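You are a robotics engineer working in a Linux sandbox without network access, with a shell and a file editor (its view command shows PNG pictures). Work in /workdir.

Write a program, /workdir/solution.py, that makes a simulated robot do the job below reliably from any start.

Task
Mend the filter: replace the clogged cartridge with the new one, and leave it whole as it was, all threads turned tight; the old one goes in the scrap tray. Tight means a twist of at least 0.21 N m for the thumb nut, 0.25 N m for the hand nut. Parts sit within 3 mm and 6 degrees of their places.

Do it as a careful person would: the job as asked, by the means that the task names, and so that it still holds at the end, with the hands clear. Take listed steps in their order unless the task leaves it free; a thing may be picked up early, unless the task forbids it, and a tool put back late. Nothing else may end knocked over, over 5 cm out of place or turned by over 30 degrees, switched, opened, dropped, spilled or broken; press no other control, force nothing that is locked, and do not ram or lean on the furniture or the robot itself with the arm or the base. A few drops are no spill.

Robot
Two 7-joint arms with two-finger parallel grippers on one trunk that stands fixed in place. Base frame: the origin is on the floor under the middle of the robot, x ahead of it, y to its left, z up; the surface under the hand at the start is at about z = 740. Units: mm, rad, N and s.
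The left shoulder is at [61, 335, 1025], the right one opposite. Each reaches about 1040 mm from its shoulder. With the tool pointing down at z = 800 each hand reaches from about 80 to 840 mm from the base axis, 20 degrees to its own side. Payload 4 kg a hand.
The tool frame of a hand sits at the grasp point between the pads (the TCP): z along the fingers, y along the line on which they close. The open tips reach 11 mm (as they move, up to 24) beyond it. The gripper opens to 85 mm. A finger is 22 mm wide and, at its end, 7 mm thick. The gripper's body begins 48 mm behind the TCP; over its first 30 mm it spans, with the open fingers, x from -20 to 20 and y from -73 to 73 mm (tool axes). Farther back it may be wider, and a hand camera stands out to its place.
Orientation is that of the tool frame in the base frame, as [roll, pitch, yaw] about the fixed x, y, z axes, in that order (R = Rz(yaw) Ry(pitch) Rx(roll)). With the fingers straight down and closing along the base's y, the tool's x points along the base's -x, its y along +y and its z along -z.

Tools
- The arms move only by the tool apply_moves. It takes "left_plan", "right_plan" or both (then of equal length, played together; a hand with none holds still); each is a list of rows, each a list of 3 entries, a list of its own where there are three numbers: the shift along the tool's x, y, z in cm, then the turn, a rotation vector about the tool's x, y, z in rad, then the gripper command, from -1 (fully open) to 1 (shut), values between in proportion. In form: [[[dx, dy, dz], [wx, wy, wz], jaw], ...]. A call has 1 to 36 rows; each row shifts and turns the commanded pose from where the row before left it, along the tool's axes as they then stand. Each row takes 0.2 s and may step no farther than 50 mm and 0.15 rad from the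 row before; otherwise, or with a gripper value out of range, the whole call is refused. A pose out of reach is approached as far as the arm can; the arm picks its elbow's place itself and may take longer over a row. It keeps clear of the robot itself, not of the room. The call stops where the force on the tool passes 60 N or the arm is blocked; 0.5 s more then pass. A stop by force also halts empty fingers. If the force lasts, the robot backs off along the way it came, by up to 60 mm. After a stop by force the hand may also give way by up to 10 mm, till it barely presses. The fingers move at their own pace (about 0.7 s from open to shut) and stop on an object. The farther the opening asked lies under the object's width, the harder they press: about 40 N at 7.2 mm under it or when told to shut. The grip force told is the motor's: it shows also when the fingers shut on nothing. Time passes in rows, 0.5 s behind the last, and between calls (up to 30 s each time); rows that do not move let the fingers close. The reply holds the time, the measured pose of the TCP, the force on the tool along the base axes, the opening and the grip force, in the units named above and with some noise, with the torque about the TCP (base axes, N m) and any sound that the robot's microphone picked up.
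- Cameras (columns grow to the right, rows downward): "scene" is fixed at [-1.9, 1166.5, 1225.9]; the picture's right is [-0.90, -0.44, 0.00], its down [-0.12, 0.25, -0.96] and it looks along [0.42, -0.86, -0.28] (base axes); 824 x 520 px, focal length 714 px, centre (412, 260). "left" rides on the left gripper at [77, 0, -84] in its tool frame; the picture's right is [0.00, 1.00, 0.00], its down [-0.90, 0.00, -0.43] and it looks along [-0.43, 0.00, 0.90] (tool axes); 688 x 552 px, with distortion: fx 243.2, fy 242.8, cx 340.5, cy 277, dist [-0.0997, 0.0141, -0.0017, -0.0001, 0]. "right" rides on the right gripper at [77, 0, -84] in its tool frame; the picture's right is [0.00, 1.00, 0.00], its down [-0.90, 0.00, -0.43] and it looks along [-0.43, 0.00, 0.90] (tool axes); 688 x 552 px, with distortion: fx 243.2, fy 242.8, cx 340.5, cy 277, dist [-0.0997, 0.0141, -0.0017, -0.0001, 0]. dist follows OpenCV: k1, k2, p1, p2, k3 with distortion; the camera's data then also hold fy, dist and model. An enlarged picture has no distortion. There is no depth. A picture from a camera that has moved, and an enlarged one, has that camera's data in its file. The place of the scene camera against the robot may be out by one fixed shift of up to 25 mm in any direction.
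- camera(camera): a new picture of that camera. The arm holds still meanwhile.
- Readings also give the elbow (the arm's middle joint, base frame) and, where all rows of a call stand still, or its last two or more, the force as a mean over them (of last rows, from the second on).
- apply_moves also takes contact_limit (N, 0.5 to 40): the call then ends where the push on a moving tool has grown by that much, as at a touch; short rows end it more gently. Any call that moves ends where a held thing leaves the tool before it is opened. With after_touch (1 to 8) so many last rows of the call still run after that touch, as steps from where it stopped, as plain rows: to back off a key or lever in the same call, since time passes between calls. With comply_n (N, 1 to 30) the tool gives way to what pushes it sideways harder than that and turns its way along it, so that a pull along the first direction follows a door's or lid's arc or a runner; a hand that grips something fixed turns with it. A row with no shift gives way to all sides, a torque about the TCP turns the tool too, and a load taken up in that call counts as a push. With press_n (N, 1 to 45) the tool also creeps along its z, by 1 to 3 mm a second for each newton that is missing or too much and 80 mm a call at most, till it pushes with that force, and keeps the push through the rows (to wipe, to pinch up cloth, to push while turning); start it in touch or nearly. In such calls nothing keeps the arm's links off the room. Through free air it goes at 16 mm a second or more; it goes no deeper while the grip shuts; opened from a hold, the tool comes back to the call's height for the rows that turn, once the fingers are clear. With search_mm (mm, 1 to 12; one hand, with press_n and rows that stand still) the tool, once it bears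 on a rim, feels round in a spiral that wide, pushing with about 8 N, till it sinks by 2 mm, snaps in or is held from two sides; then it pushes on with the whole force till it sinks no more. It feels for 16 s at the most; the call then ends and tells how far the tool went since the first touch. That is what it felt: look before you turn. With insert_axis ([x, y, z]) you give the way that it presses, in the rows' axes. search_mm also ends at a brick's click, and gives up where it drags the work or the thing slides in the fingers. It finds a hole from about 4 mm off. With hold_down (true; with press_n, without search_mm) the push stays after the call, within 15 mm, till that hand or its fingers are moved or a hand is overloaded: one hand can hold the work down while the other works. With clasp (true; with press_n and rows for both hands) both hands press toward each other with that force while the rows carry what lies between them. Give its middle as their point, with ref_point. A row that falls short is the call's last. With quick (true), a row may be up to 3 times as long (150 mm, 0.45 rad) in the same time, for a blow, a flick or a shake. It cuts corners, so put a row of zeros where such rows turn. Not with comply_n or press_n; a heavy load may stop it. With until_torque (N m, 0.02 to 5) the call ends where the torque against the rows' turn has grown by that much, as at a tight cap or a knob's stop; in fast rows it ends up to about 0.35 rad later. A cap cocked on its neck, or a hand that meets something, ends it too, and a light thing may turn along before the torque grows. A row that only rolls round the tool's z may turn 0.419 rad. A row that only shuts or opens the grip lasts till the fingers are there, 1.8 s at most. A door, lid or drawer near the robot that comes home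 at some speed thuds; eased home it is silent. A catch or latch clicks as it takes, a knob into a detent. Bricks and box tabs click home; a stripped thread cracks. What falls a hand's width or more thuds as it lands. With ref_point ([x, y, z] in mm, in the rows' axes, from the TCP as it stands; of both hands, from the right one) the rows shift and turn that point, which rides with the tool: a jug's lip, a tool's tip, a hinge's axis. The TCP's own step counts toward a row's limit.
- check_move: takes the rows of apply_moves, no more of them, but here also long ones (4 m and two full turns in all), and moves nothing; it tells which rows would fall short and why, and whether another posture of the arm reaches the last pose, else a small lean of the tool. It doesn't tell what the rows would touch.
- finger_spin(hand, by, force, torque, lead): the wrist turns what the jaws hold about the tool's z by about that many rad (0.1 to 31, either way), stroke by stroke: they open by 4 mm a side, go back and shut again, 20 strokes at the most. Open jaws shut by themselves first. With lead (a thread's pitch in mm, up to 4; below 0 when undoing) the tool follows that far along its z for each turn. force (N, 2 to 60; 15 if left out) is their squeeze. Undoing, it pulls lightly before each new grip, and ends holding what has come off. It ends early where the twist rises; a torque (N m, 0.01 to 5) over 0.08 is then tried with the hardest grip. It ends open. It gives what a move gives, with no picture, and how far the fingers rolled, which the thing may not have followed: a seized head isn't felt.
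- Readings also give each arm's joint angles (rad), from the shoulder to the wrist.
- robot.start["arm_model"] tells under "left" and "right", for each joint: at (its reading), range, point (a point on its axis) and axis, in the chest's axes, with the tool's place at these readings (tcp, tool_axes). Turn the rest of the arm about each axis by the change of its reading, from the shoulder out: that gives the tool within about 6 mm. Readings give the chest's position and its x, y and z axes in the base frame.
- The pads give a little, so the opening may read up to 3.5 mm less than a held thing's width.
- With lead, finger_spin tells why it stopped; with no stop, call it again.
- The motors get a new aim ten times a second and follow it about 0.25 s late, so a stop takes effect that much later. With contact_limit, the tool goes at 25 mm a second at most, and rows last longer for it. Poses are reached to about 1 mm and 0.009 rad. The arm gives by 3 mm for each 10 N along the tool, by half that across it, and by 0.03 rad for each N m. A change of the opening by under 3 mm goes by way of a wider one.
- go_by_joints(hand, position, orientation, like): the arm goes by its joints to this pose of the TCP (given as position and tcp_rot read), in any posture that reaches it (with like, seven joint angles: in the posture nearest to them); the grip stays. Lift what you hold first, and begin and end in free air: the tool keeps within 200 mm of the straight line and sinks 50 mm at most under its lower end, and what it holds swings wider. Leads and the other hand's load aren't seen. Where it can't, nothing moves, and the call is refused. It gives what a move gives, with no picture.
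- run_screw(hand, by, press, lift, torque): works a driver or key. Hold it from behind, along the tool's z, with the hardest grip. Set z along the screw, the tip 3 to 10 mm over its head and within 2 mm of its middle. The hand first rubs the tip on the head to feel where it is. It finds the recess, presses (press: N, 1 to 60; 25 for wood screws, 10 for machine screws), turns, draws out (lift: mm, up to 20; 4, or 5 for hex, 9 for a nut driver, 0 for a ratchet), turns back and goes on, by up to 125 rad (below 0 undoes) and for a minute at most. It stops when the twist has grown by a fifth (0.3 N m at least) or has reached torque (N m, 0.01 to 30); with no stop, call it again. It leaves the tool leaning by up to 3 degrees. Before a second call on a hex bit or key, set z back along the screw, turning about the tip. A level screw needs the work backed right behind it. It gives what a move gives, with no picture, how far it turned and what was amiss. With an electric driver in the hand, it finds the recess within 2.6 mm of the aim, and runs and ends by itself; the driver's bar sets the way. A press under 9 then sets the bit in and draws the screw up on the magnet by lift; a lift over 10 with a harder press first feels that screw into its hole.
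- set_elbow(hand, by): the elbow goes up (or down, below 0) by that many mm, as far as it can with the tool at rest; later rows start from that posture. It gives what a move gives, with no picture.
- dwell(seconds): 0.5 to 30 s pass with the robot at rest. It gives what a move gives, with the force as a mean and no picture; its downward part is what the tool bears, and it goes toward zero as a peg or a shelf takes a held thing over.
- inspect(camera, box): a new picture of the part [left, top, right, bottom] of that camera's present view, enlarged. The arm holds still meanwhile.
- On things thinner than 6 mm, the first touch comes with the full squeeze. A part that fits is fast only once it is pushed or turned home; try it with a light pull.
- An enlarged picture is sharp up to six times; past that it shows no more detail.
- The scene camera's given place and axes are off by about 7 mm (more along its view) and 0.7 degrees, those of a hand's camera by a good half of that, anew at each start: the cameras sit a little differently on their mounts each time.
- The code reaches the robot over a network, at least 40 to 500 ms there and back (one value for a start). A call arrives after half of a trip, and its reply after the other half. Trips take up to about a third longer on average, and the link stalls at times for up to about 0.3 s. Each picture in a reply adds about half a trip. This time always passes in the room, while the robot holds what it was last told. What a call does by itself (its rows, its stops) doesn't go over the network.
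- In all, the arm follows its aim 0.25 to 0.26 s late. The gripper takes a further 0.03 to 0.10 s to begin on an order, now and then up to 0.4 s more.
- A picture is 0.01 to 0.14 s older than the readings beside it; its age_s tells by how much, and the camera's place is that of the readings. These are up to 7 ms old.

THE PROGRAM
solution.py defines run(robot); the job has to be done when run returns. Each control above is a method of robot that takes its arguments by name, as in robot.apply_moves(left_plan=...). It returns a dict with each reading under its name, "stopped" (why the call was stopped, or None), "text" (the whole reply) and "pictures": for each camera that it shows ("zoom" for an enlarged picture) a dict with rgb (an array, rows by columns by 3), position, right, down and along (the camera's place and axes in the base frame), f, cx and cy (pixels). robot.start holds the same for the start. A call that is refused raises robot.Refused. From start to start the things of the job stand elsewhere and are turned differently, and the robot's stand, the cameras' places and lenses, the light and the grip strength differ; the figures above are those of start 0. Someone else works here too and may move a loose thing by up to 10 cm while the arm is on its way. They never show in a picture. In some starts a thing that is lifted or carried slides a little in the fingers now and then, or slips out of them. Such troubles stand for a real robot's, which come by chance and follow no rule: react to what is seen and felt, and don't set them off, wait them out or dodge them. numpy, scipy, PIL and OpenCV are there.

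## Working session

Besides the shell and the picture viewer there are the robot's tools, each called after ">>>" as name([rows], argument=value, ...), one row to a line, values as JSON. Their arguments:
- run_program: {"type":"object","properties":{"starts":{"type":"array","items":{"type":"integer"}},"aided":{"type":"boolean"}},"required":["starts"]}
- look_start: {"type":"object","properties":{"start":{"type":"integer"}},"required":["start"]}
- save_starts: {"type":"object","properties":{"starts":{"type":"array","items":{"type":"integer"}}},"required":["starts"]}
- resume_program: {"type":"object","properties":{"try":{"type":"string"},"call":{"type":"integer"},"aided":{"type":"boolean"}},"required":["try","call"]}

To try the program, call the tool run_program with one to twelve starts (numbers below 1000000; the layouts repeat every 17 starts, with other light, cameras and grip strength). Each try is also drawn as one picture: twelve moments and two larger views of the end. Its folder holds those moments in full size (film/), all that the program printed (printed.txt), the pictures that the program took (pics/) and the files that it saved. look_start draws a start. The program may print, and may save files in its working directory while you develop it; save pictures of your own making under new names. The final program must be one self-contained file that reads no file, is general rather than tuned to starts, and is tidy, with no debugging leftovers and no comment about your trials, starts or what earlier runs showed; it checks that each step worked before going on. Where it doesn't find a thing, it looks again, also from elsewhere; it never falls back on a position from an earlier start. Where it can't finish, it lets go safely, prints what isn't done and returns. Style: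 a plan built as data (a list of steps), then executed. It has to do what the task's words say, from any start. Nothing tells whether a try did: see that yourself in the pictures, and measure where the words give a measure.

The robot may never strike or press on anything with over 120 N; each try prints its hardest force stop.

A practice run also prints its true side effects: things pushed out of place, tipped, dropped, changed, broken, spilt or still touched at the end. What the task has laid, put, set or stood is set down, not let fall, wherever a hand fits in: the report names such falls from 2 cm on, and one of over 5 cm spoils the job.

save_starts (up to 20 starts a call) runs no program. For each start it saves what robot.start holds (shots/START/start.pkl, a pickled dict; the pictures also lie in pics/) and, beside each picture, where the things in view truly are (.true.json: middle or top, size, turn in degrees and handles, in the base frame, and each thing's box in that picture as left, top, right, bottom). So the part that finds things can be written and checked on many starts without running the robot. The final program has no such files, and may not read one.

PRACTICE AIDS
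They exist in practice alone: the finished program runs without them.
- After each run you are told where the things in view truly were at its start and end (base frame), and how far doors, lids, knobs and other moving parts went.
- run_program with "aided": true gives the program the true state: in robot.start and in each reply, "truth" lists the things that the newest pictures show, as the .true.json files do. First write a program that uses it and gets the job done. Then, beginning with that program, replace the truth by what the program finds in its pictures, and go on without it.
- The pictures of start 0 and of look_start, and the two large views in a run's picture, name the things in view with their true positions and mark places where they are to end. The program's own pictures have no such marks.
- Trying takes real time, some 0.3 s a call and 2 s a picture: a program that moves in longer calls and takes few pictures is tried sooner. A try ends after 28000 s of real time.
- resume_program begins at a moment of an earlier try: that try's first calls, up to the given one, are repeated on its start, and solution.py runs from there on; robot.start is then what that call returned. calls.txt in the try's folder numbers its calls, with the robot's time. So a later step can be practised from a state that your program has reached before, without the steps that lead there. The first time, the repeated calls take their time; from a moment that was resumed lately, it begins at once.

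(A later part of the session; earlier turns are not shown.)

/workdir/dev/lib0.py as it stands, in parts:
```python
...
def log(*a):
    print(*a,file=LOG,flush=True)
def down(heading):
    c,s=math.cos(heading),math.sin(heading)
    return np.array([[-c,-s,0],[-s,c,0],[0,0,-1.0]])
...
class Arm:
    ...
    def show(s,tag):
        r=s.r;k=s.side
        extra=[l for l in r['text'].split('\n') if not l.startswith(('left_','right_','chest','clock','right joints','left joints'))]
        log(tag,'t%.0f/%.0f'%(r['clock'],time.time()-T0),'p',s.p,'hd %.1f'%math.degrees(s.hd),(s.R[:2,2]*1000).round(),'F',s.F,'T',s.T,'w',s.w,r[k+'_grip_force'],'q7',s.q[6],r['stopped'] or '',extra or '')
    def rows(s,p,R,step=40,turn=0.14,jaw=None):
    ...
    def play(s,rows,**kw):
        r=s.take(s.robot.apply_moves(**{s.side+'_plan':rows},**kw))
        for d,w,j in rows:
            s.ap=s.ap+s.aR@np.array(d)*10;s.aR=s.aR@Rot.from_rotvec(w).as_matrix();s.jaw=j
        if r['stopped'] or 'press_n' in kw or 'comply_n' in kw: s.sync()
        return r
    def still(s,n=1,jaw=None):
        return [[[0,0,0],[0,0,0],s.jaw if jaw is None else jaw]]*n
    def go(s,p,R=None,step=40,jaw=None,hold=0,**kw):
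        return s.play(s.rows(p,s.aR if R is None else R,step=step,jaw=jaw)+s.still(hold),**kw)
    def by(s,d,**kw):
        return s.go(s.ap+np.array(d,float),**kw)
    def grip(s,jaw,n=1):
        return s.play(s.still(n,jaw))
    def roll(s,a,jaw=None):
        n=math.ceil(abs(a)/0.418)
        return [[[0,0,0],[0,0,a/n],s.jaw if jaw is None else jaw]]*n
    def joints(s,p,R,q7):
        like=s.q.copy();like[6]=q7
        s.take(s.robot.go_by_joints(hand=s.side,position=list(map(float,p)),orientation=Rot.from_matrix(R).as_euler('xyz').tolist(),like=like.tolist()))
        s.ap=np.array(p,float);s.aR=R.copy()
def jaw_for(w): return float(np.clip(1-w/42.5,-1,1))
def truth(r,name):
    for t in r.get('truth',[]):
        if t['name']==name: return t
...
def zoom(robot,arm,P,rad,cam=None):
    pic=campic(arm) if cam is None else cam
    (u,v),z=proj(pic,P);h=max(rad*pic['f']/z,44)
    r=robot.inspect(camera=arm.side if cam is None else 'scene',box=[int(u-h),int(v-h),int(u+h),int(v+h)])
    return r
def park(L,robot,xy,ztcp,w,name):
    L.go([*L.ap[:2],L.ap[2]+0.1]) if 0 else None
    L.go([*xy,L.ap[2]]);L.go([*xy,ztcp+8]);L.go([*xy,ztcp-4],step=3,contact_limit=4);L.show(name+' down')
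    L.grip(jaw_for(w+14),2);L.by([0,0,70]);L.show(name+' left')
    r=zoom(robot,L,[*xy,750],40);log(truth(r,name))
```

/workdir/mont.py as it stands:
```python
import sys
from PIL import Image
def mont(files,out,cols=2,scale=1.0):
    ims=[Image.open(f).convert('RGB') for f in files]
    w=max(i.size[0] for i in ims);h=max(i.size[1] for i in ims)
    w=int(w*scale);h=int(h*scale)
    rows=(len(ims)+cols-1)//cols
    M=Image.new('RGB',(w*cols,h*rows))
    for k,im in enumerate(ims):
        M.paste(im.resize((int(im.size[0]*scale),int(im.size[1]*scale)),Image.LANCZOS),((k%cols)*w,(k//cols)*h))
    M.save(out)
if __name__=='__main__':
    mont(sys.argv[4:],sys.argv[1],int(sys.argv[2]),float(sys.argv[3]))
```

View /workdir/pics/a.png

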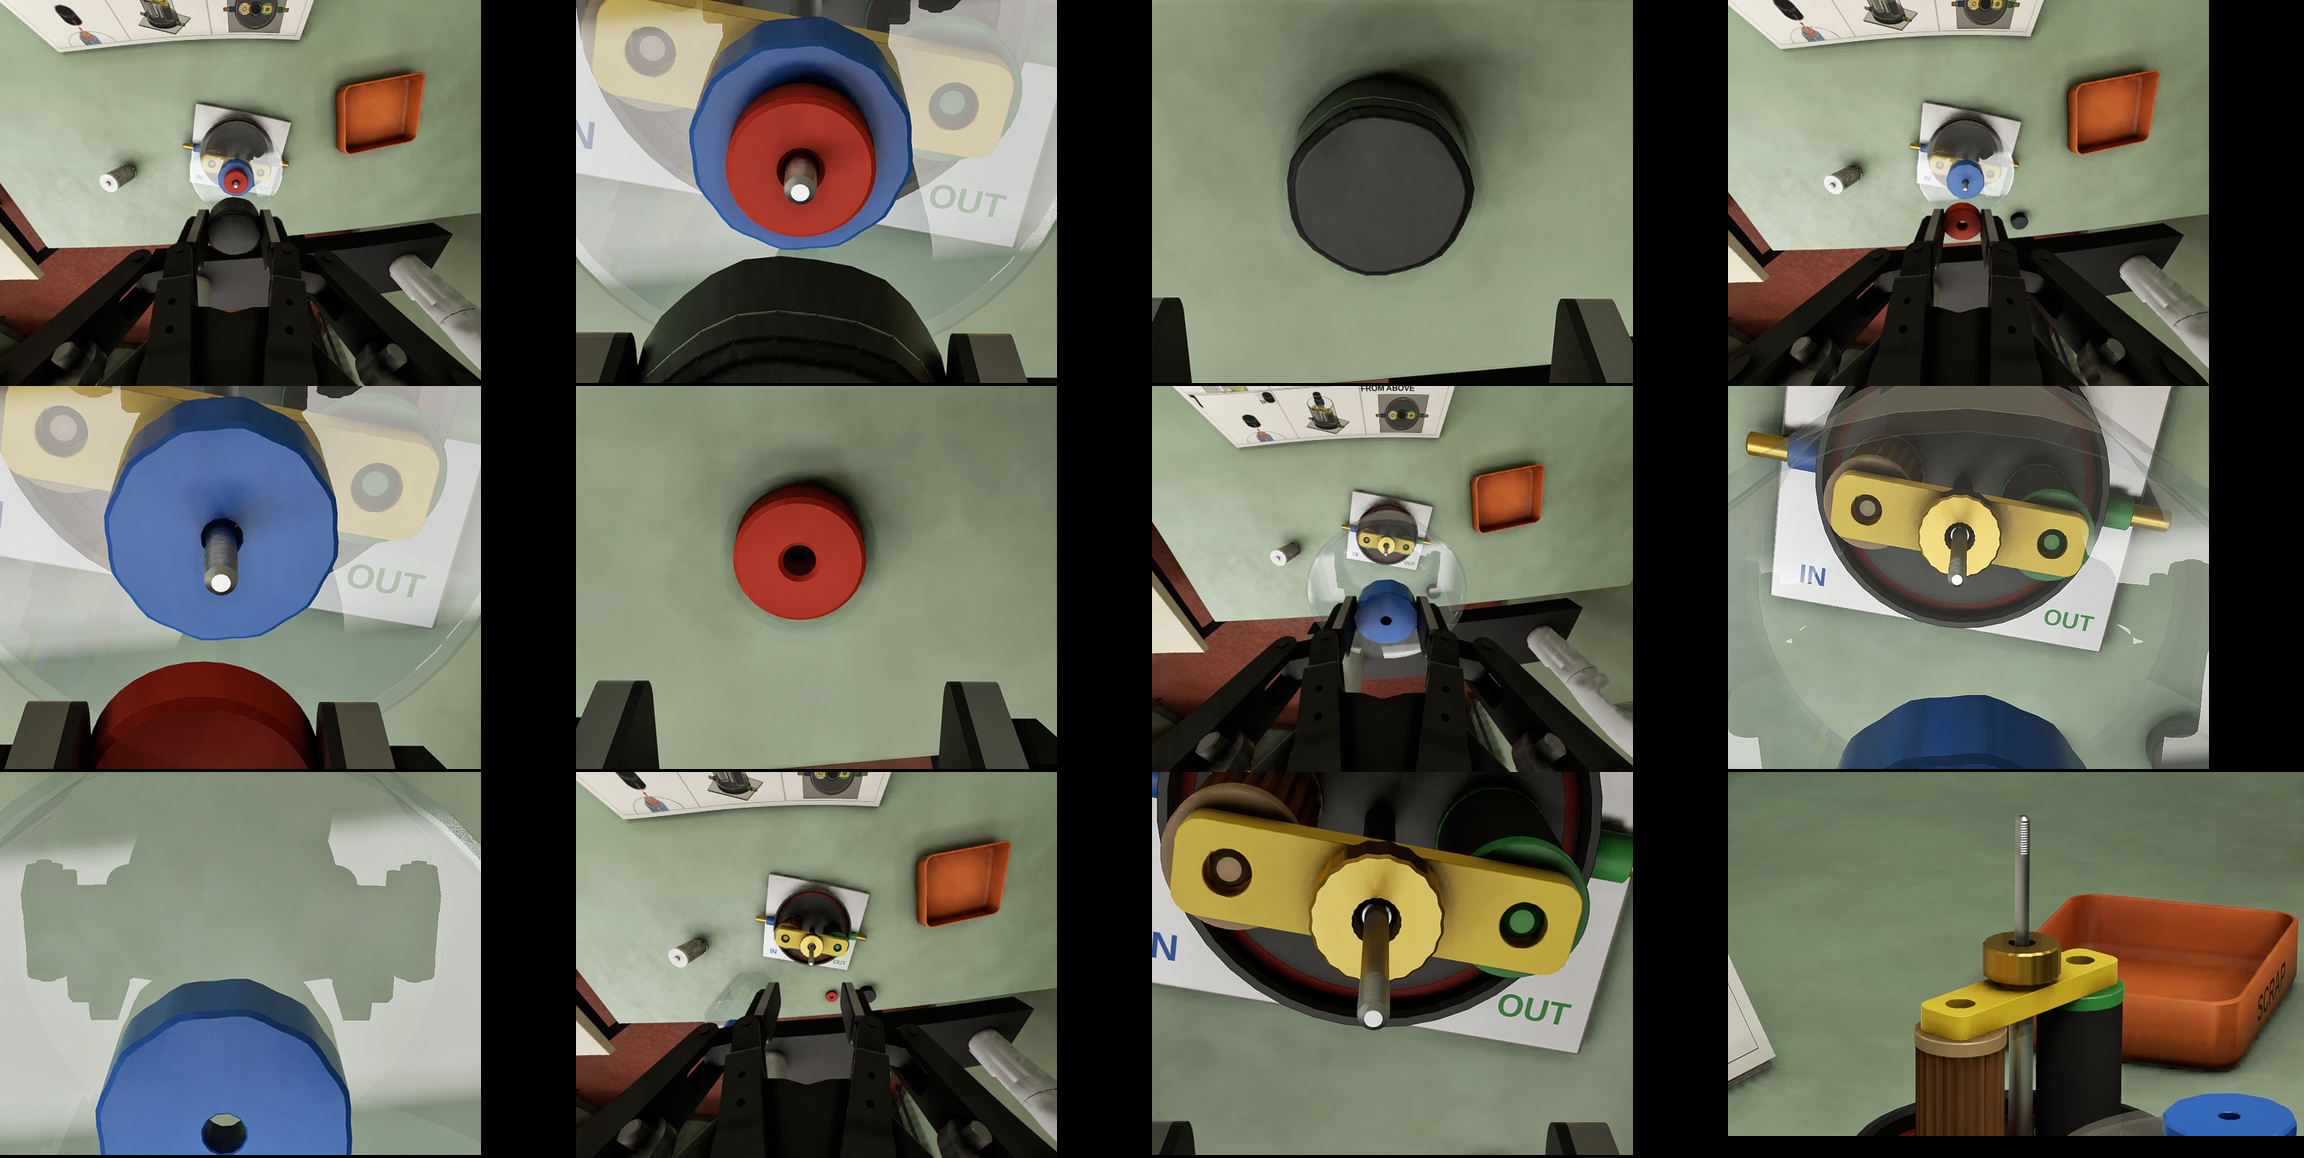

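```bash
cd /workdir; python3 - <<'E'
s=open('dev/lib0.py').read()
old=s[s.index("        for d,w,j in rows:\n"):s.index("    def still")]
new='''        p0=s.ap.copy()
        for d,w,j in rows:
            s.ap=s.ap+s.aR@np.array(d)*10;s.aR=s.aR@Rot.from_rotvec(w).as_matrix();s.jaw=j
        if r['stopped'] or 'press_n' in kw:
            d=s.ap-p0;n=np.linalg.norm(d)
            if 'press_n' in kw: s.ap=s.p.copy()
            elif n>0.01: s.ap=p0+d/n*((s.p-p0)@d/n)
            w=Rot.from_matrix(s.aR.T@s.R).as_rotvec()
            if abs(w[2])>0.03: s.aR=s.aR@Rot.from_rotvec([0,0,w[2]]).as_matrix()
        return r
    def fine(s,p,R=None,tol=0.5,n=4):
        R=s.aR if R is None else R
        for i in range(n):
            e=np.array(p)-s.p;w=Rot.from_matrix(s.R.T@R).as_rotvec()
            if np.linalg.norm(e[:2])<tol and abs(e[2])<1 and np.linalg.norm(w)<0.008: break
            s.play([[(s.aR.T@e*0.08).tolist(),(w*0.8*(np.linalg.norm(w)>0.008)).tolist(),s.jaw]]+s.still(1))
        s.ap=np.array(p,float);s.aR=R.copy()
        log('fine',i,(s.p-p).round(1))
'''
s=s.replace(old,new).replace("r['stopped'] or '',extra or '')","[e[:230] for e in extra if not e.startswith('stopped')] or '',(r['stopped'] or '')[:75])")
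open('dev/lib0.py','w').write(s)
E
cat dev/lib0.py > solution.py; cat >> solution.py <<'E'
def run(robot):
    L=Arm(robot,'left');L.jaw=jaw_for(25)
    c=np.array([454,167.9]);th=math.radians(-106);u=np.array([math.cos(th),math.sin(th)])
    sc=dict(position=np.array([-1.9, 1166.5, 1225.9]),right=[-0.8995, -0.437, 0.0],down=[-0.1209, 0.2488, -0.961],along=[0.4199, -0.8644, -0.2766],f=714.3,cx=412,cy=260)
    L.go([*c,970],down(math.radians(-42.9)),hold=3);L.show('lift')
    L.go([*c,970],down(math.radians(174)),hold=3);L.show('turn')
    robot.camera(camera='left');zoom(robot,L,[*c,880],40)
    park(L,robot,[380,0],740+872-846,30,'thumb nut')
    L.by([0,0,150],jaw=jaw_for(38));g=c-30*u;L.go([*g,985],down(th));L.fine([*g,985],down(th))
    robot.camera(camera='left');zoom(robot,L,[*c,846],60)
    L.go([*g,862],hold=2);L.fine([*g,862]);L.show('at bar')
    L.grip(1,3);L.show('grip');L.by([0,0,10],hold=3);L.show('lift');L.by([0,0,90],hold=3);L.show('lift')
    robot.camera(camera='left');zoom(robot,L,[*c,846],60);zoom(robot,L,L.p+[0,0,-16],60)
    park(L,robot,[560,360],740+862-836,24,'clamp bar')
    L.by([0,0,150],jaw=jaw_for(52));g=c-36*u;L.go([*g,960]);L.fine([*g,960])
    robot.camera(camera='left');zoom(robot,L,[*g,836],50)
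    L.go([*g,842],hold=2);L.fine([*g,842]);L.show('at cart')
    L.grip(1,3);L.show('grip');L.by([0,0,4],hold=3);L.show('lift');L.by([0,0,8],hold=3);L.show('lift');L.by([0,0,12],hold=3);L.show('lift');L.by([0,0,140],hold=3);L.show('lift')
    robot.camera(camera='left');zoom(robot,L,[*g,770],50);zoom(robot,L,L.p+[0,0,-6],40)
    zoom(robot,L,[*g,790],60,sc)
    park(L,robot,[508,-101],744+842-766,36,'clogged cartridge')
    L.by([0,0,120],jaw=jaw_for(60));n=np.array([441,406.]);L.go([*n,L.ap[2]]);L.go([*n,900]);L.fine([*n,900])
    robot.camera(camera='left');zoom(robot,L,[*n,800],50)
    L.go([*n,816],hold=1);L.fine([*n,816]);L.grip(1,2);L.show('new');L.by([0,0,190],hold=2);L.show('lift');robot.camera(camera='left');zoom(robot,L,L.p+[0,0,-6],40)
    L.go([*g,L.ap[2]]);L.go([*g,865]);L.fine([*g,865]);L.show('over')
    L.go([*g,836],step=3,contact_limit=8);L.show('insert')
    r=zoom(robot,L,[*g,790],60,sc);log(truth(r,'new cartridge'))
E
```

```text
(no output)
```

>>> resume_program(try="006_start0", call=112, aided=true)

```text
start 0: the program ran to its end; ended at 336 s after 72 calls; force stops 0; side effects: rf sediment is still touched; picture: runs/007_start0/film.png
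truly, at the start (base frame, mm): filter head middle [454.0, 168.0, 827.0], turned -106.0 degrees; new cartridge middle [441.0, 406.0, 778.0], turned 110.0 degrees; carbon cartridge middle [444.0, 133.0, 804.0], turned -106.0 degrees; clamp bar middle [454.0, 168.0, 841.0], turned -106.0 degrees; filter cover middle [454.0, 168.0, 829.0], turned -106.0 degrees; sealing washer middle [454.0, 168.0, 898.0], turned -106.0 degrees; thumb nut middle [454.0, 168.0, 854.0], turned -106.0 degrees; hand nut middle [454.0, 168.0, 913.0], turned -106.0 degrees; clogged cartridge middle [464.0, 202.0, 804.0], turned -106.0 degrees; scrap top [508.0, -101.0, 744.0], turned -82.0 degrees; scrap tray middle [508.0, -101.0, 757.0], turned -82.0 degrees; filter leaflet middle [750.0, 246.0, 873.0], turned -95.0 degrees
truly, at the end (base frame, mm): filter head middle [454.0, 168.0, 827.0], turned -106.0 degrees; new cartridge middle [464.0, 203.0, 805.0], turned 109.0 degrees; carbon cartridge middle [444.0, 133.0, 804.0], turned -106.0 degrees; clamp bar middle [550.0, 332.0, 745.0], turned -106.0 degrees; filter cover middle [310.0, 319.0, 803.0], turned -106.0 degrees; sealing washer middle [290.0, 140.0, 745.0], turned -106.0 degrees; thumb nut middle [380.0, 0.0, 748.0], turned -125.0 degrees; hand nut middle [289.0, 59.0, 750.0], turned -105.0 degrees; clogged cartridge middle [509.0, -101.0, 782.0], turned -106.0 degrees; scrap top [508.0, -101.0, 744.0], turned -82.0 degrees; filter leaflet middle [750.0, 246.0, 873.0], turned -95.0 degrees; scrap tray middle [508.0, -101.0, 757.0], turned -82.0 degrees
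```

```bash
cd /workdir; ls runs/007*/pics | grep png | tr '\n' ' '; cut -c1-230 runs/007*/log.txt; tail -1 runs/007*/calls.txt;  python3 mont.py pics/a.png 5 0.55 $(ls runs/007*/pics/*.png | grep -v /000)
```

```text
148_left.png 149_zoom.png 155_zoom.png 159_left.png 160_zoom.png 168_left.png 169_zoom.png 170_zoom.png 176_zoom.png 184_left.png 185_zoom.png 194_left.png 195_zoom.png 196_zoom.png 197_zoom.png 203_zoom.png 208_left.png 209_zoom.png 215_left.png 216_zoom.png 221_zoom.png lift t258/258 p [454.9 169.5 968.2] hd -42.9 [1. 1.] F [-0.14 -0.14 -0.25] T [-0.03 -0.03  0.01] w 30.0 22.2 q7 -1.916  
turn t263/266 p [454.3 168.4 970.1] hd 174.1 [ 2. -4.] F [ 0.06  0.17 -0.61] T [-0.06  0.01 -0.01] w 30.0 22.4 q7 0.157  
thumb nut down t268/277 p [ 3.811e+02 -2.000e-01  7.664e+02] hd 174.2 [ 2. -4.] F [ 0.3  0.8 -0.1] T [0.03 0.03 0.02] w 30.0 21.7 q7 0.012  stopped in row 4 (left hand): the force on the tool changed by as much as w
thumb nut left t271/279 p [381.3   1.2 835.4] hd 174.1 [ 2. -6.] F [ 0.  -0.3 -0.2] T [ 0.02 -0.01  0.02] w 44.5 0.1 q7 -0.087  
{'name': 'thumb nut', 'centre': [380.0, 0.0, 748.0], 'size': [30.0, 30.0, 16.0], 'yaw': -125.0, 'tilt': 0, 'foot_top_z': [740.0, 756.0]}
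fine 1 [0.1 0.5 0.1]
fine 2 [ 0.4  0.1 -0.5]
at bar t280/292 p [462.7 196.8 861.5] hd -105.9 [-0. -6.] F [ 0.1 -0.3  0. ] T [ 0.   -0.03  0.  ] w 38.3 0.0 q7 -0.812  
grip t281/294 p [462.7 196.8 861.5] hd -105.9 [-0. -6.] F [ 0.29 -0.04 -0.09] T [0.   0.01 0.  ] w 24.0 39.6 q7 -0.812  
lift t282/296 p [461.9 196.7 871.4] hd -105.9 [-0. -6.] F [ 0.07 -0.11  0.01] T [ 0.02  0.   -0.02] w 24.0 40.1 q7 -0.817  
lift t284/298 p [463.8 196.8 961.4] hd -105.9 [-0. -6.] F [ 0.05 -0.08  0.49] T [-0.02  0.01 -0.01] w 24.0 39.6 q7 -0.937  
clamp bar down t289/310 p [558.6 360.9 765.3] hd -105.9 [ 0. -5.] F [-0.3 -0.6  0.6] T [ 0.02 -0.02 -0.01] w 24.0 40.0 q7 -0.45  stopped in row 4 (left hand): the force on the tool changed by as much as w
clamp bar left t291/312 p [559.7 360.8 836.2] hd -105.9 [ 4. -7.] F [1.1 0.1 0.2] T [0.   0.   0.01] w 37.9 0.1 q7 -0.532  
{'name': 'clamp bar', 'centre': [550.0, 332.0, 745.0], 'size': [98.0, 24.0, 10.0], 'yaw': -106.0, 'tilt': 0, 'foot_top_z': [740.0, 750.0]}
fine 3 [ 0.9 -0.1 -0.1]
fine 1 [ 0.3  0.2 -0.4]
at cart t301/326 p [464.2 202.7 841.6] hd -105.9 [ 0. -5.] F [ 0.4 -1.1  0.1] T [0.03 0.01 0.01] w 52.1 0.1 q7 -0.775  
grip t302/328 p [464.3 202.7 841.9] hd -105.9 [ 2. -6.] F [-0.14 -0.01  0.39] T [-0.03  0.01  0.  ] w 35.9 38.9 q7 -0.775  
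lift t304/331 p [463.8 202.4 845.3] hd -105.9 [ 4. -4.] F [ 0.95 -0.04 -0.77] T [ 0.01 -0.09  0.03] w 35.9 38.6 q7 -0.782  
lift t305/333 p [463.6 202.5 853.4] hd -105.9 [ 2. -6.] F [ 0.3  -0.18 -0.31] T [ 0.02 -0.01 -0.01] w 35.9 39.2 q7 -0.796  
lift t307/335 p [463.5 202.3 866. ] hd -105.9 [ 2. -6.] F [-0.17  0.32 -0.48] T [-0.01 -0.03 -0.01] w 35.9 39.5 q7 -0.819  
lift t309/338 p [ 464.6  202.8 1006.5] hd -105.8 [-3. -3.] F [-0.1   0.01  0.37] T [-0.03  0.01 -0.03] w 35.9 38.8 q7 -0.995  
clogged cartridge down t314/352 p [ 509.9 -100.9  819.7] hd -105.9 [-2. -2.] F [-0.2  0.1 -0.2] T [-0.02  0.01  0.  ] w 35.9 39.2 q7 -1.527  stopped in row 4 (left hand): the force on the tool changed by as much as w
clogged cartridge left t317/355 p [ 508.5 -100.4  890.2] hd -105.8 [-1. -3.] F [ 0.1 -0.3 -0.1] T [ 0.    0.   -0.01] w 50.6 0.0 q7 -1.58  
{'name': 'clogged cartridge', 'centre': [509.0, -101.0, 782.0], 'size': [36.0, 36.0, 77.0], 'yaw': -106.0, 'tilt': 0, 'foot_top_z': [744.0, 821.0]}
fine 1 [0.  0.2 0. ]
fine 1 [ 0.3 -0.2 -0.3]
new t327/370 p [441.7 405.9 815.9] hd -105.8 [-0. -3.] F [0.16 0.08 0.38] T [ 0.01 -0.04 -0.02] w 35.2 39.5 q7 -0.251  
lift t329/372 p [ 440.6  410.2 1005.1] hd -105.8 [-0. -3.] F [-0.21  0.    0.53] T [ 0.06 -0.01  0.01] w 35.2 40.0 q7 -0.559  
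fine 1 [0.3 0.3 0.7]
over t334/381 p [464.2 202.8 865.7] hd -105.8 [-0. -3.] F [1.  0.  0.3] T [0.01 0.   0.02] w 35.2 40.2 q7 -0.827  
insert t336/386 p [463.6 203.1 841.8] hd -105.7 [ 1. -3.] F [ 2.3 -0.2  6.4] T [0.02 0.01 0.02] w 35.2 39.7 q7 -0.792  
{'name': 'new cartridge', 'centre': [464.0, 203.0, 805.0], 'size': [36.0, 36.0, 77.0], 'yaw': 109.0, 'tilt': 0, 'foot_top_z': [766.0, 843.0]}
184 336.4 s inspect
```

View /workdir/pics/a.png

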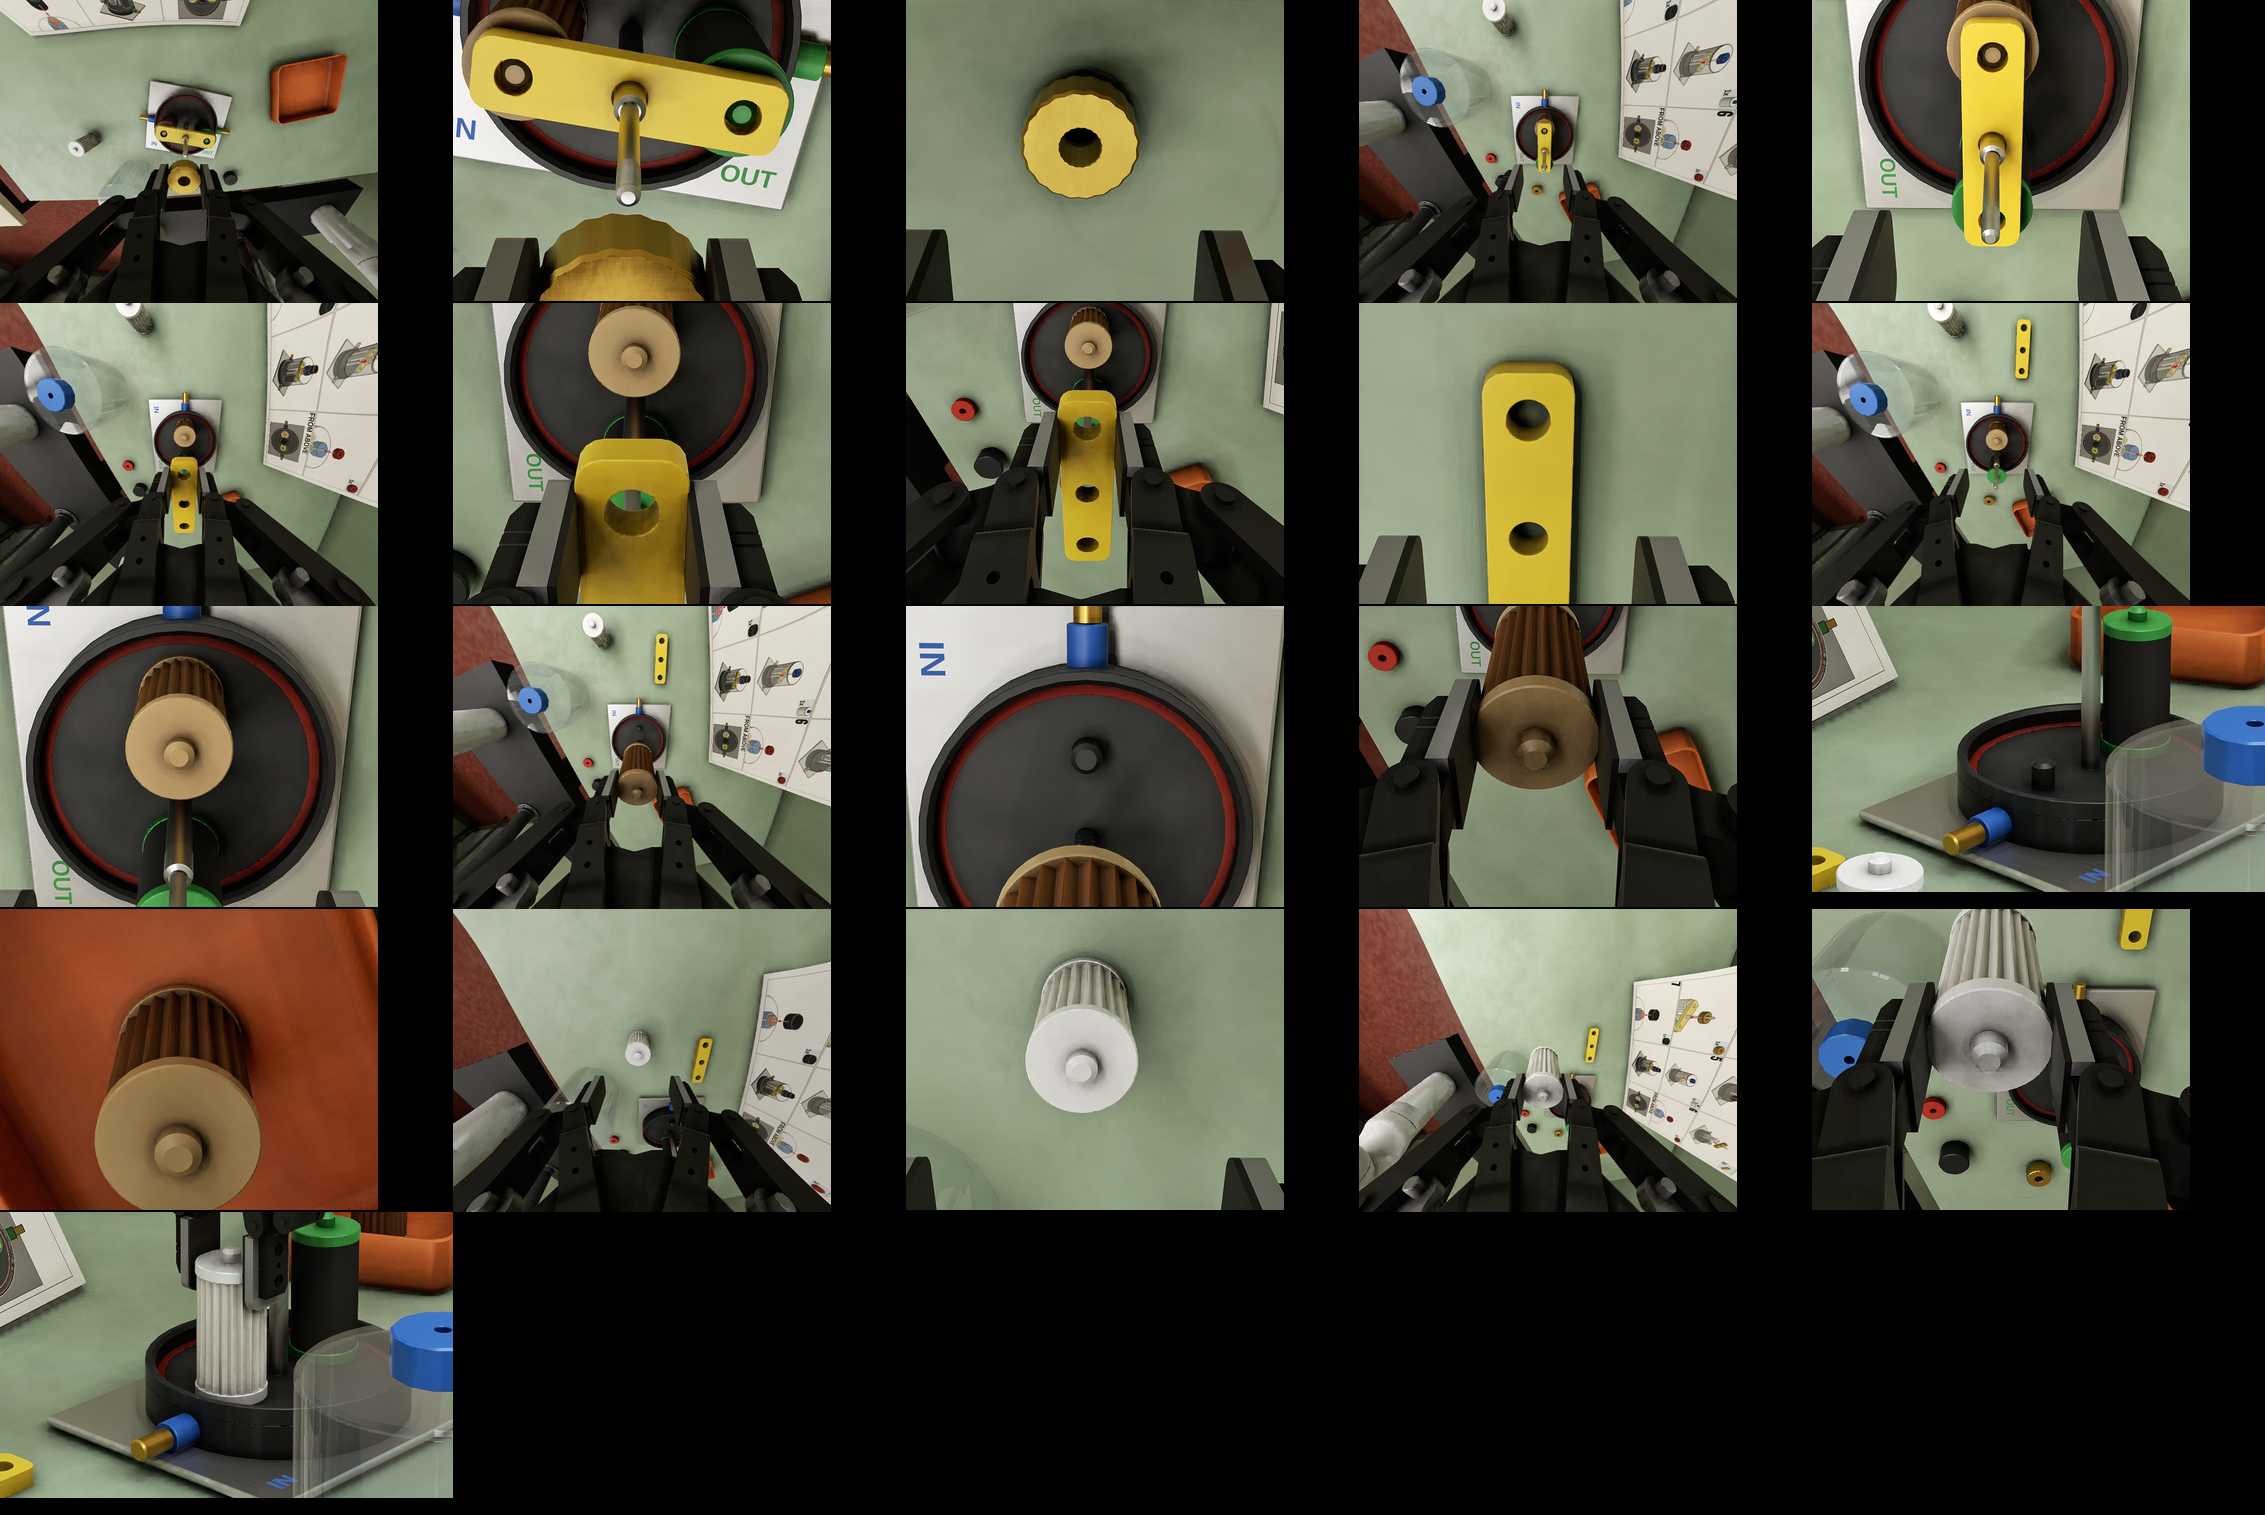

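```bash
cd /workdir; cat dev/lib0.py > solution.py; cat >> solution.py <<'E'
def pick(L,robot,xy,z,w,R,jaw=1):
    L.go([*L.ap[:2],1000]);L.go([*xy,1000],R,jaw=jaw_for(w+14));L.go([*xy,z+10]);L.fine([*xy,z+10],R)
    L.go([*xy,z],hold=1);L.grip(jaw,2);L.show('picked')
def screw(L,robot,c,name,w,pitch,sc):
    for i in range(14):
        L.play(L.roll(5.0)+L.still(2),until_torque=0.12);L.show('on')
        if L.r['stopped']: break
        L.play([[[0,0,-0.2],[0,0,0],L.jaw]]+L.still(3)) if i<2 else None
        if i<2: L.show('pull');L.play([[[0,0,0.2],[0,0,0],L.jaw]])
        L.play(L.still(1,jaw_for(w+10))+L.roll(-5.0,jaw_for(w+10))+[[[0,0,pitch*0.08],[0,0,0],jaw_for(w+10)]]+L.still(1,jaw_for(w-5)))
    L.play(L.still(1,jaw_for(w+10))+L.roll(-1.5,jaw_for(w+10))+L.still(3,1));L.show('regrip')
    for i in range(16):
        L.play(L.roll(0.04)+L.still(1));L.show('step')
        if abs(L.T[2])>0.5: break
    r=zoom(robot,L,[*c,880],60,sc);log(truth(r,name))
    L.grip(jaw_for(w+14),2)
def run(robot):
    L=Arm(robot,'left') if 'left_position' in robot.start else None
    if L is None:
        robot.start=robot.dwell(seconds=0.5);L=Arm(robot,'left')
    c=np.array([454,167.9]);th=math.radians(-106);u=np.array([math.cos(th),math.sin(th)]);L.aR=down(th)
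    sc=dict(position=np.array([-1.9, 1166.5, 1225.9]),right=[-0.8995, -0.437, 0.0],down=[-0.1209, 0.2488, -0.961],along=[0.4199, -0.8644, -0.2766],f=714.3,cx=412,cy=260)
    L.grip(jaw_for(52),2)
    pick(L,robot,np.array([550.3,332])-30*u,765.5,24,down(th))
    g=c-30*u
    L.by([0,0,200]);L.go([*g,965]);L.go([*g,945]);L.fine([*g,945]);L.go([*g,888],step=5,contact_limit=8);L.show('bar');L.fine([*g,888]);L.go([*g,856],step=4,contact_limit=8);L.show('bar')
    L.grip(jaw_for(38),2)
    R=down(math.radians(174))
    pick(L,robot,[380,0],766,30,R,jaw_for(25))
    L.by([0,0,200]);R=down(math.radians(174+143));L.go([*c,966]);L.play(L.roll(-2.5));L.go([*c,945]);L.fine([*c,945],R);L.go([*c,866],step=5,contact_limit=5);L.show('nut');L.by([0,0,1.5],hold=2);L.show('x');L.by([0,0,-3],hold=2);L.show('x')
    screw(L,robot,c,'thumb nut',30,1.5,sc)
    L.go([*L.ap[:2],1000]);R=down(math.radians(174));L.joints([*c,1000],R,0)
    pick(L,robot,[310,319],873,44,R)
    L.by([0,0,192]);L.go([*c,1065]);L.fine([*c,1065]);L.go([*c,945],step=15);L.fine([*c,945]);L.go([*c,893],step=5,contact_limit=8);L.show('cover')
    L.grip(jaw_for(58),2)
    pick(L,robot,[290.3,140],765.5,27,R,jaw_for(23))
    L.by([0,0,200]);L.go([*c,965]);L.go([*c,945]);L.fine([*c,945]);L.go([*c,912],step=5,contact_limit=5);L.show('washer')
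    L.grip(jaw_for(41),2)
    pick(L,robot,[289.5,59],764.5,38,R,jaw_for(33))
    L.by([0,0,200]);R=down(math.radians(174+143));L.go([*c,965]);L.play(L.roll(-2.5));L.go([*c,945]);L.fine([*c,945],R);L.go([*c,922],step=5,contact_limit=5);L.show('nut');L.by([0,0,1.5],hold=2);L.show('x');L.by([0,0,-3],hold=2);L.show('x')
    screw(L,robot,c,'hand nut',38,1.0,sc)
    L.by([0,0,100])
E
```

```text
(no output)
```

>>> resume_program(try="007_start0", call=184, aided=true)

```text
start 0: the program ran to its end; ended at 668 s after 160 calls; force stops 0; side effects: none; picture: runs/008_start0/film.png
truly, at the start (base frame, mm): filter head middle [454.0, 168.0, 827.0], turned -106.0 degrees; new cartridge middle [441.0, 406.0, 778.0], turned 110.0 degrees; carbon cartridge middle [444.0, 133.0, 804.0], turned -106.0 degrees; clamp bar middle [454.0, 168.0, 841.0], turned -106.0 degrees; filter cover middle [454.0, 168.0, 829.0], turned -106.0 degrees; sealing washer middle [454.0, 168.0, 898.0], turned -106.0 degrees; thumb nut middle [454.0, 168.0, 854.0], turned -106.0 degrees; hand nut middle [454.0, 168.0, 913.0], turned -106.0 degrees; clogged cartridge middle [464.0, 202.0, 804.0], turned -106.0 degrees; scrap top [508.0, -101.0, 744.0], turned -82.0 degrees; scrap tray middle [508.0, -101.0, 757.0], turned -82.0 degrees; filter leaflet middle [750.0, 246.0, 873.0], turned -95.0 degrees
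truly, at the end (base frame, mm): filter head middle [454.0, 168.0, 827.0], turned -106.0 degrees; new cartridge middle [464.0, 203.0, 804.0], turned 109.0 degrees; carbon cartridge middle [444.0, 134.0, 804.0], turned -106.0 degrees; clamp bar middle [455.0, 168.0, 841.0], turned -106.0 degrees; filter cover middle [454.0, 168.0, 829.0], turned -106.0 degrees; sealing washer middle [454.0, 168.0, 898.0], turned -105.0 degrees; thumb nut middle [454.0, 168.0, 854.0], turned -28.0 degrees; hand nut middle [454.0, 168.0, 913.0], turned 16.0 degrees; clogged cartridge middle [510.0, -101.0, 782.0], turned -106.0 degrees; scrap top [508.0, -101.0, 744.0], turned -82.0 degrees; filter leaflet middle [750.0, 246.0, 873.0], turned -95.0 degrees; scrap tray middle [508.0, -101.0, 757.0], turned -82.0 degrees
```

```bash
cd /workdir; grep -v '^fine' runs/008*/log.txt | sed 's/stopped in row/ROW/; s/(left hand)//; s/  */ /g'| cut -c1-190; tail -1 runs/008*/calls.txt
```

```text
picked t350/107 p [557.4 360.9 766.1] hd -105.8 [ 1. -3.] F [ 0.12 -0.16 0.04] T [-0.02 0.01 0. ] w 24.7 39.4 q7 -0.463 
bar t360/118 p [461.9 196.2 888. ] hd -105.9 [ 1. -3.] F [ 0. 0.1 -0.3] T [-0.02 0.04 0. ] w 24.1 39.0 q7 -0.874 
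bar t366/125 p [462.3 197.1 862.1] hd -105.8 [ 3. -4.] F [ 0.1 -0.4 0.2] T [ 0.02 0.01 -0.01] w 24.1 39.9 q7 -0.829 ROW 8 : the force on the tool changed by as much as w
picked t380/136 p [380.5 1.1 767.2] hd 174.1 [ 2. -2.] F [ 0.03 -0.16 -0.1 ] T [ 0.04 0.01 -0.01] w 30.3 23.0 q7 -0.014 
nut t391/151 p [454.1 167.4 882.1] hd -42.8 [1. 1.] F [0.9 0. 0.4] T [ 0.01 -0.01 -0.01] w 30.3 23.1 q7 -1.768 ROW 15 : the force on the tool changed by as much as 
x t392/153 p [453.8 168.6 884.2] hd -42.8 [ 3. -0.] F [ 0.75 -1.16 -2.75] T [ 0.01 -0.01 -0.04] w 30.3 23.1 q7 -1.768 
x t393/156 p [454.2 167.8 882.1] hd -42.8 [ 3. -0.] F [-0.83 0.18 2.62] T [-0.01 -0.01 0.02] w 30.3 23.5 q7 -1.768 
on t398/167 p [453.8 167.6 880.7] hd 30.9 [ 2. -3.] F [-1.71 -0.71 -0.81] T [-0.01 0.05 -0.05] w 30.3 23.4 q7 1.307 
pull t399/169 p [453.8 167.6 880.7] hd 30.9 [ 2. -3.] F [ 0.09 -0.93 -5.94] T [ 0. 0. -0.04] w 30.3 23.3 q7 1.307 
on t412/187 p [454.5 167.9 878.7] hd 30.8 [-2. -1.] F [-0.53 -1.02 0.12] T [ 0.01 -0.04 -0.03] w 30.6 23.1 q7 1.319 
pull t413/190 p [454.4 167.9 878.7] hd 30.9 [-0. 1.] F [ 2.42 -0.93 -4.94] T [-0.05 -0.03 -0.03] w 30.6 23.2 q7 1.318 
on t425/207 p [454.1 167.8 878.2] hd 31.0 [-1. -2.] F [-0.73 0.15 0.26] T [-0.03 -0.05 0.01] w 30.2 22.8 q7 1.281 
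on t436/224 p [454.5 168.1 875.7] hd 31.0 [-2. -1.] F [-0.65 -0.19 0.01] T [0.04 0.03 0. ] w 30.9 23.5 q7 1.323 
on t447/242 p [454.5 168.1 875.8] hd 30.8 [ 4. -2.] F [-0.43 -2.78 0.16] T [-0.03 0. -0.03] w 30.1 22.4 q7 1.285 
on t459/259 p [454.6 168.1 873.9] hd 30.9 [-1. -2.] F [-0.43 -0.77 -0.5 ] T [-0.1 -0.04 -0.01] w 30.8 23.1 q7 1.325 
on t469/278 p [454.7 168.1 873.5] hd 31.0 [ 1. -1.] F [-0.89 -0.81 0.21] T [ 0.02 -0.05 -0.03] w 30.2 22.6 q7 1.271 
on t479/294 p [454.3 167.6 872.2] hd 130.8 [1. 5.] F [-0.6 0.1 0.4] T [ 0. -0.02 -0.01] w 30.9 22.8 q7 0.051 ROW 9 : the torque grew by the amount asked; the comm
regrip t483/298 p [454.4 168.3 871.8] hd -143.1 [-0. 0.] F [0.05 0.77 0.46] T [ 0.03 -0.01 0. ] w 30.4 40.0 q7 -0.705 
step t484/301 p [454.2 168.1 871.8] hd -145.4 [1. 2.] F [0.4 1.9 0.4] T [ 0.04 -0.02 0.06] w 30.0 39.4 q7 -0.677 
step t485/303 p [454.2 168.1 871.8] hd -147.9 [2. 3.] F [0.4 0.6 1.1] T [-0.03 0.01 0.09] w 30.0 39.7 q7 -0.642 
step t486/305 p [454.2 168.1 871.8] hd -150.0 [3. 3.] F [-0.2 -0.6 0.3] T [-0.02 0. 0.1 ] w 30.0 39.2 q7 -0.613 
step t487/308 p [454.2 168.1 871.8] hd -152.4 [2. 3.] F [-0.1 1.5 1.3] T [-0.05 0.06 0.13] w 30.0 39.7 q7 -0.578 
step t488/310 p [454.2 168.1 871.7] hd -154.5 [3. 3.] F [-0.2 -1.4 0.3] T [-0.04 -0.03 0.13] w 30.0 40.3 q7 -0.546 
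step t488/312 p [454.2 168.1 871.7] hd -156.8 [3. 2.] F [-0.2 0. 0.3] T [ 0.03 -0.03 0.14] w 30.0 39.8 q7 -0.513 
step t490/314 p [454.2 168.1 871.7] hd -158.9 [3. 2.] F [-0.5 1.9 1.2] T [-0.04 -0.02 0.17] w 30.0 39.3 q7 -0.483 
step t490/317 p [454.2 168.1 871.7] hd -161.2 [4. 2.] F [-0.8 -0.5 0.9] T [-0.04 -0.03 0.14] w 30.0 39.7 q7 -0.45 
step t491/319 p [454.2 168.1 871.7] hd -163.4 [3. 0.] F [ 0.6 -0.8 -0.6] T [ 0.03 -0.02 0.18] w 30.0 39.4 q7 -0.419 
step t492/321 p [454.2 168.1 871.7] hd -165.7 [4. 2.] F [ 0.6 -0.6 0.1] T [ 0.04 -0.1 0.14] w 30.0 39.5 q7 -0.386 
step t493/323 p [454.3 168.1 871.7] hd -167.9 [5. 1.] F [0. 1. 0.] T [-0.03 0.01 0.28] w 30.0 39.7 q7 -0.354 
step t494/325 p [454.2 168. 871.7] hd -170.3 [5. 2.] F [ 2.7 1.3 -0.9] T [-0.04 -0.07 0.31] w 30.0 39.9 q7 -0.321 
step t495/328 p [454.1 168. 871.7] hd -172.5 [5. 2.] F [ 1.1 -0.6 0.6] T [0.15 0.02 0.21] w 30.0 39.6 q7 -0.29 
step t496/330 p [454.1 168. 871.7] hd -174.8 [7. 2.] F [-0.9 -0.9 -0.2] T [ 0.03 -0.02 0.4 ] w 30.0 39.7 q7 -0.257 
step t497/332 p [454.1 168. 871.7] hd -176.8 [7. 2.] F [0.6 0.5 0.9] T [-0.02 0.01 0.44] w 30.0 39.5 q7 -0.229 
step t498/334 p [454.1 168. 871.6] hd -179.3 [7. 2.] F [ 0.1 0.1 -0.5] T [-0.12 0.05 0.32] w 30.0 39.8 q7 -0.192 
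{'name': 'thumb nut', 'centre': [454.0, 168.0, 854.0], 'size': [30.0, 30.0, 16.0], 'yaw': -28.0, 'tilt': 0, 'foot_top_z': [846.0, 862.0]}
picked t509/346 p [309.9 319.5 873.9] hd 174.2 [-2. -0.] F [0.05 0.03 0.52] T [-0.04 0.01 0.02] w 43.9 39.4 q7 0.236 
cover t520/359 p [453.8 167.8 899.7] hd 174.2 [-0. -1.] F [-0.5 0.1 -1.2] T [-0.01 -0.03 0.01] w 43.9 39.0 q7 -0.117 ROW 11 : the force on the tool changed by as much as 
picked t532/368 p [289.4 140.4 766.2] hd 174.2 [-0. -1.] F [-0.05 -0.02 -0.16] T [0.03 0. 0. ] w 27.7 19.5 q7 -0.368 
washer t542/379 p [452.9 168.4 918.4] hd 174.2 [-0. -1.] F [ 1.6 -0.1 0.4] T [-0.02 0.02 0.02] w 27.7 19.7 q7 -0.131 ROW 7 : the force on the tool changed by as much as w
picked t554/389 p [289.7 58.1 764.2] hd 174.2 [ 2. -1.] F [-0.04 0.1 0.13] T [-0.04 -0.02 0.01] w 37.7 19.5 q7 -0.606 
nut t566/403 p [453.4 169. 933.3] hd -42.8 [-3. 0.] F [-1.3 2.1 -0.1] T [ 0.04 0. -0.01] w 37.7 19.0 q7 -1.859 ROW 4 : the force on the tool changed by as much as w
x t567/405 p [453.4 168.9 933.3] hd -42.8 [-2. 1.] F [-1.21 2.39 -1.83] T [ 0.05 -0.08 0.01] w 37.7 19.0 q7 -1.859 
x t568/408 p [453.4 168.9 933.3] hd -42.8 [-3. 2.] F [-2.22 2.37 2.54] T [ 0.13 -0.06 0.03] w 37.7 19.3 q7 -1.859 
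on t573/419 p [452.9 167.4 932.2] hd 30.3 [ 0. -4.] F [-3.06 -0.98 1.03] T [-0.05 0.07 0.02] w 37.7 19.4 q7 1.311 
pull t574/422 p [452.9 167.5 932.2] hd 30.3 [ 0. -4.] F [-1.98 -2.23 -3.21] T [-0.05 0.02 -0.01] w 37.7 18.5 q7 1.311 
on t586/445 p [454. 168.2 930.2] hd 30.8 [ 4. -2.] F [-0.33 -0.22 -0.09] T [ 0.03 -0.1 -0.02] w 37.7 18.8 q7 1.316 
pull t588/449 p [454. 168.2 930.2] hd 30.8 [ 4. -2.] F [ 2.88 0.12 -2.21] T [-0.04 -0.1 0.04] w 37.7 18.8 q7 1.316 
on t599/472 p [453.7 167.8 930.4] hd 30.6 [ 5. -4.] F [ 0.78 -2.67 -0.11] T [ 0.02 -0.07 0. ] w 38.4 19.3 q7 1.333 
on t609/501 p [453.4 167.4 929.5] hd 30.4 [ 2. -3.] F [-0.93 -4.19 0.1 ] T [-0.01 -0.09 -0.01] w 37.1 14.6 q7 1.333 
on t621/532 p [453.7 167.8 928.7] hd 30.8 [ 3. -0.] F [-0.4 -0.42 -0.03] T [ 0.04 -0.06 -0.02] w 38.1 22.7 q7 1.36 
on t632/562 p [453.7 167.8 927.3] hd 30.9 [3. 0.] F [-0.69 -1.02 0.26] T [ 0.06 -0.01 0.03] w 37.8 19.0 q7 1.349 
on t643/591 p [453.8 168.1 926.5] hd 30.3 [ 4. -2.] F [ 0.55 -4.21 -1.29] T [ 0.04 -0.05 0.05] w 38.2 19.7 q7 1.36 
on t653/612 p [453.7 168. 926.6] hd 159.6 [3. 3.] F [0.3 0.6 0.1] T [-0.08 0.04 -0.17] w 37.2 17.6 q7 -0.199 ROW 8 : the torque grew by the amount asked; the comm
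regrip t656/616 p [453.7 167.3 927.2] hd -114.0 [8. 4.] F [ 0.14 -0.4 0.56] T [-0.15 0.07 0.13] w 37.8 39.9 q7 -1.114 
step t657/619 p [453.7 167.4 927.2] hd -116.0 [9. 3.] F [-1. -0.7 -0.2] T [-0.01 -0.13 0.03] w 37.8 40.2 q7 -1.084 
step t658/621 p [453.7 167.4 927.2] hd -118.3 [11. 4.] F [-0.8 0.9 2.4] T [-0.18 -0.12 0.15] w 37.8 40.0 q7 -1.052 
step t659/624 p [453.7 167.4 927.2] hd -120.6 [10. 4.] F [-0.9 0.1 3.2] T [-0.05 0.01 0.17] w 37.8 39.2 q7 -1.019 
step t660/627 p [453.6 167.4 927.2] hd -122.6 [9. 2.] F [-1.7 0.8 3.9] T [ 0.03 -0.06 0.16] w 37.8 39.0 q7 -0.99 
step t661/630 p [453.6 167.4 927.2] hd -124.9 [10. 4.] F [-1.3 1.7 2. ] T [-0.18 -0.22 0.28] w 37.8 40.0 q7 -0.956 
step t662/633 p [453.6 167.4 927.2] hd -127.3 [7. 3.] F [-1.8 -1.1 4.9] T [-0.05 0.05 0.26] w 37.8 39.4 q7 -0.92 
step t663/636 p [453.6 167.4 927.1] hd -129.7 [6. 4.] F [0.5 0.3 0.1] T [-0.17 -0.26 0.28] w 37.8 39.5 q7 -0.887 
step t664/639 p [453.6 167.5 927.1] hd -131.9 [5. 5.] F [ 1.4 -1.5 -0.1] T [-0.24 -0.26 0.36] w 37.8 39.7 q7 -0.852 
step t665/642 p [453.6 167.5 927.1] hd -134.1 [3. 4.] F [-0.2 -0.4 -0.7] T [-0.24 -0.29 0.37] w 37.8 39.8 q7 -0.82 
step t666/645 p [453.6 167.5 927. ] hd -136.4 [3. 5.] F [-1.2 -0.1 3.9] T [-0.11 -0.03 0.54] w 37.8 39.3 q7 -0.787 
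{'name': 'hand nut', 'centre': [454.0, 168.0, 913.0], 'size': [38.0, 38.0, 20.0], 'yaw': 17.0, 'tilt': 0, 'foot_top_z': [903.0, 923.0]}
344 668.4 s apply_moves
```

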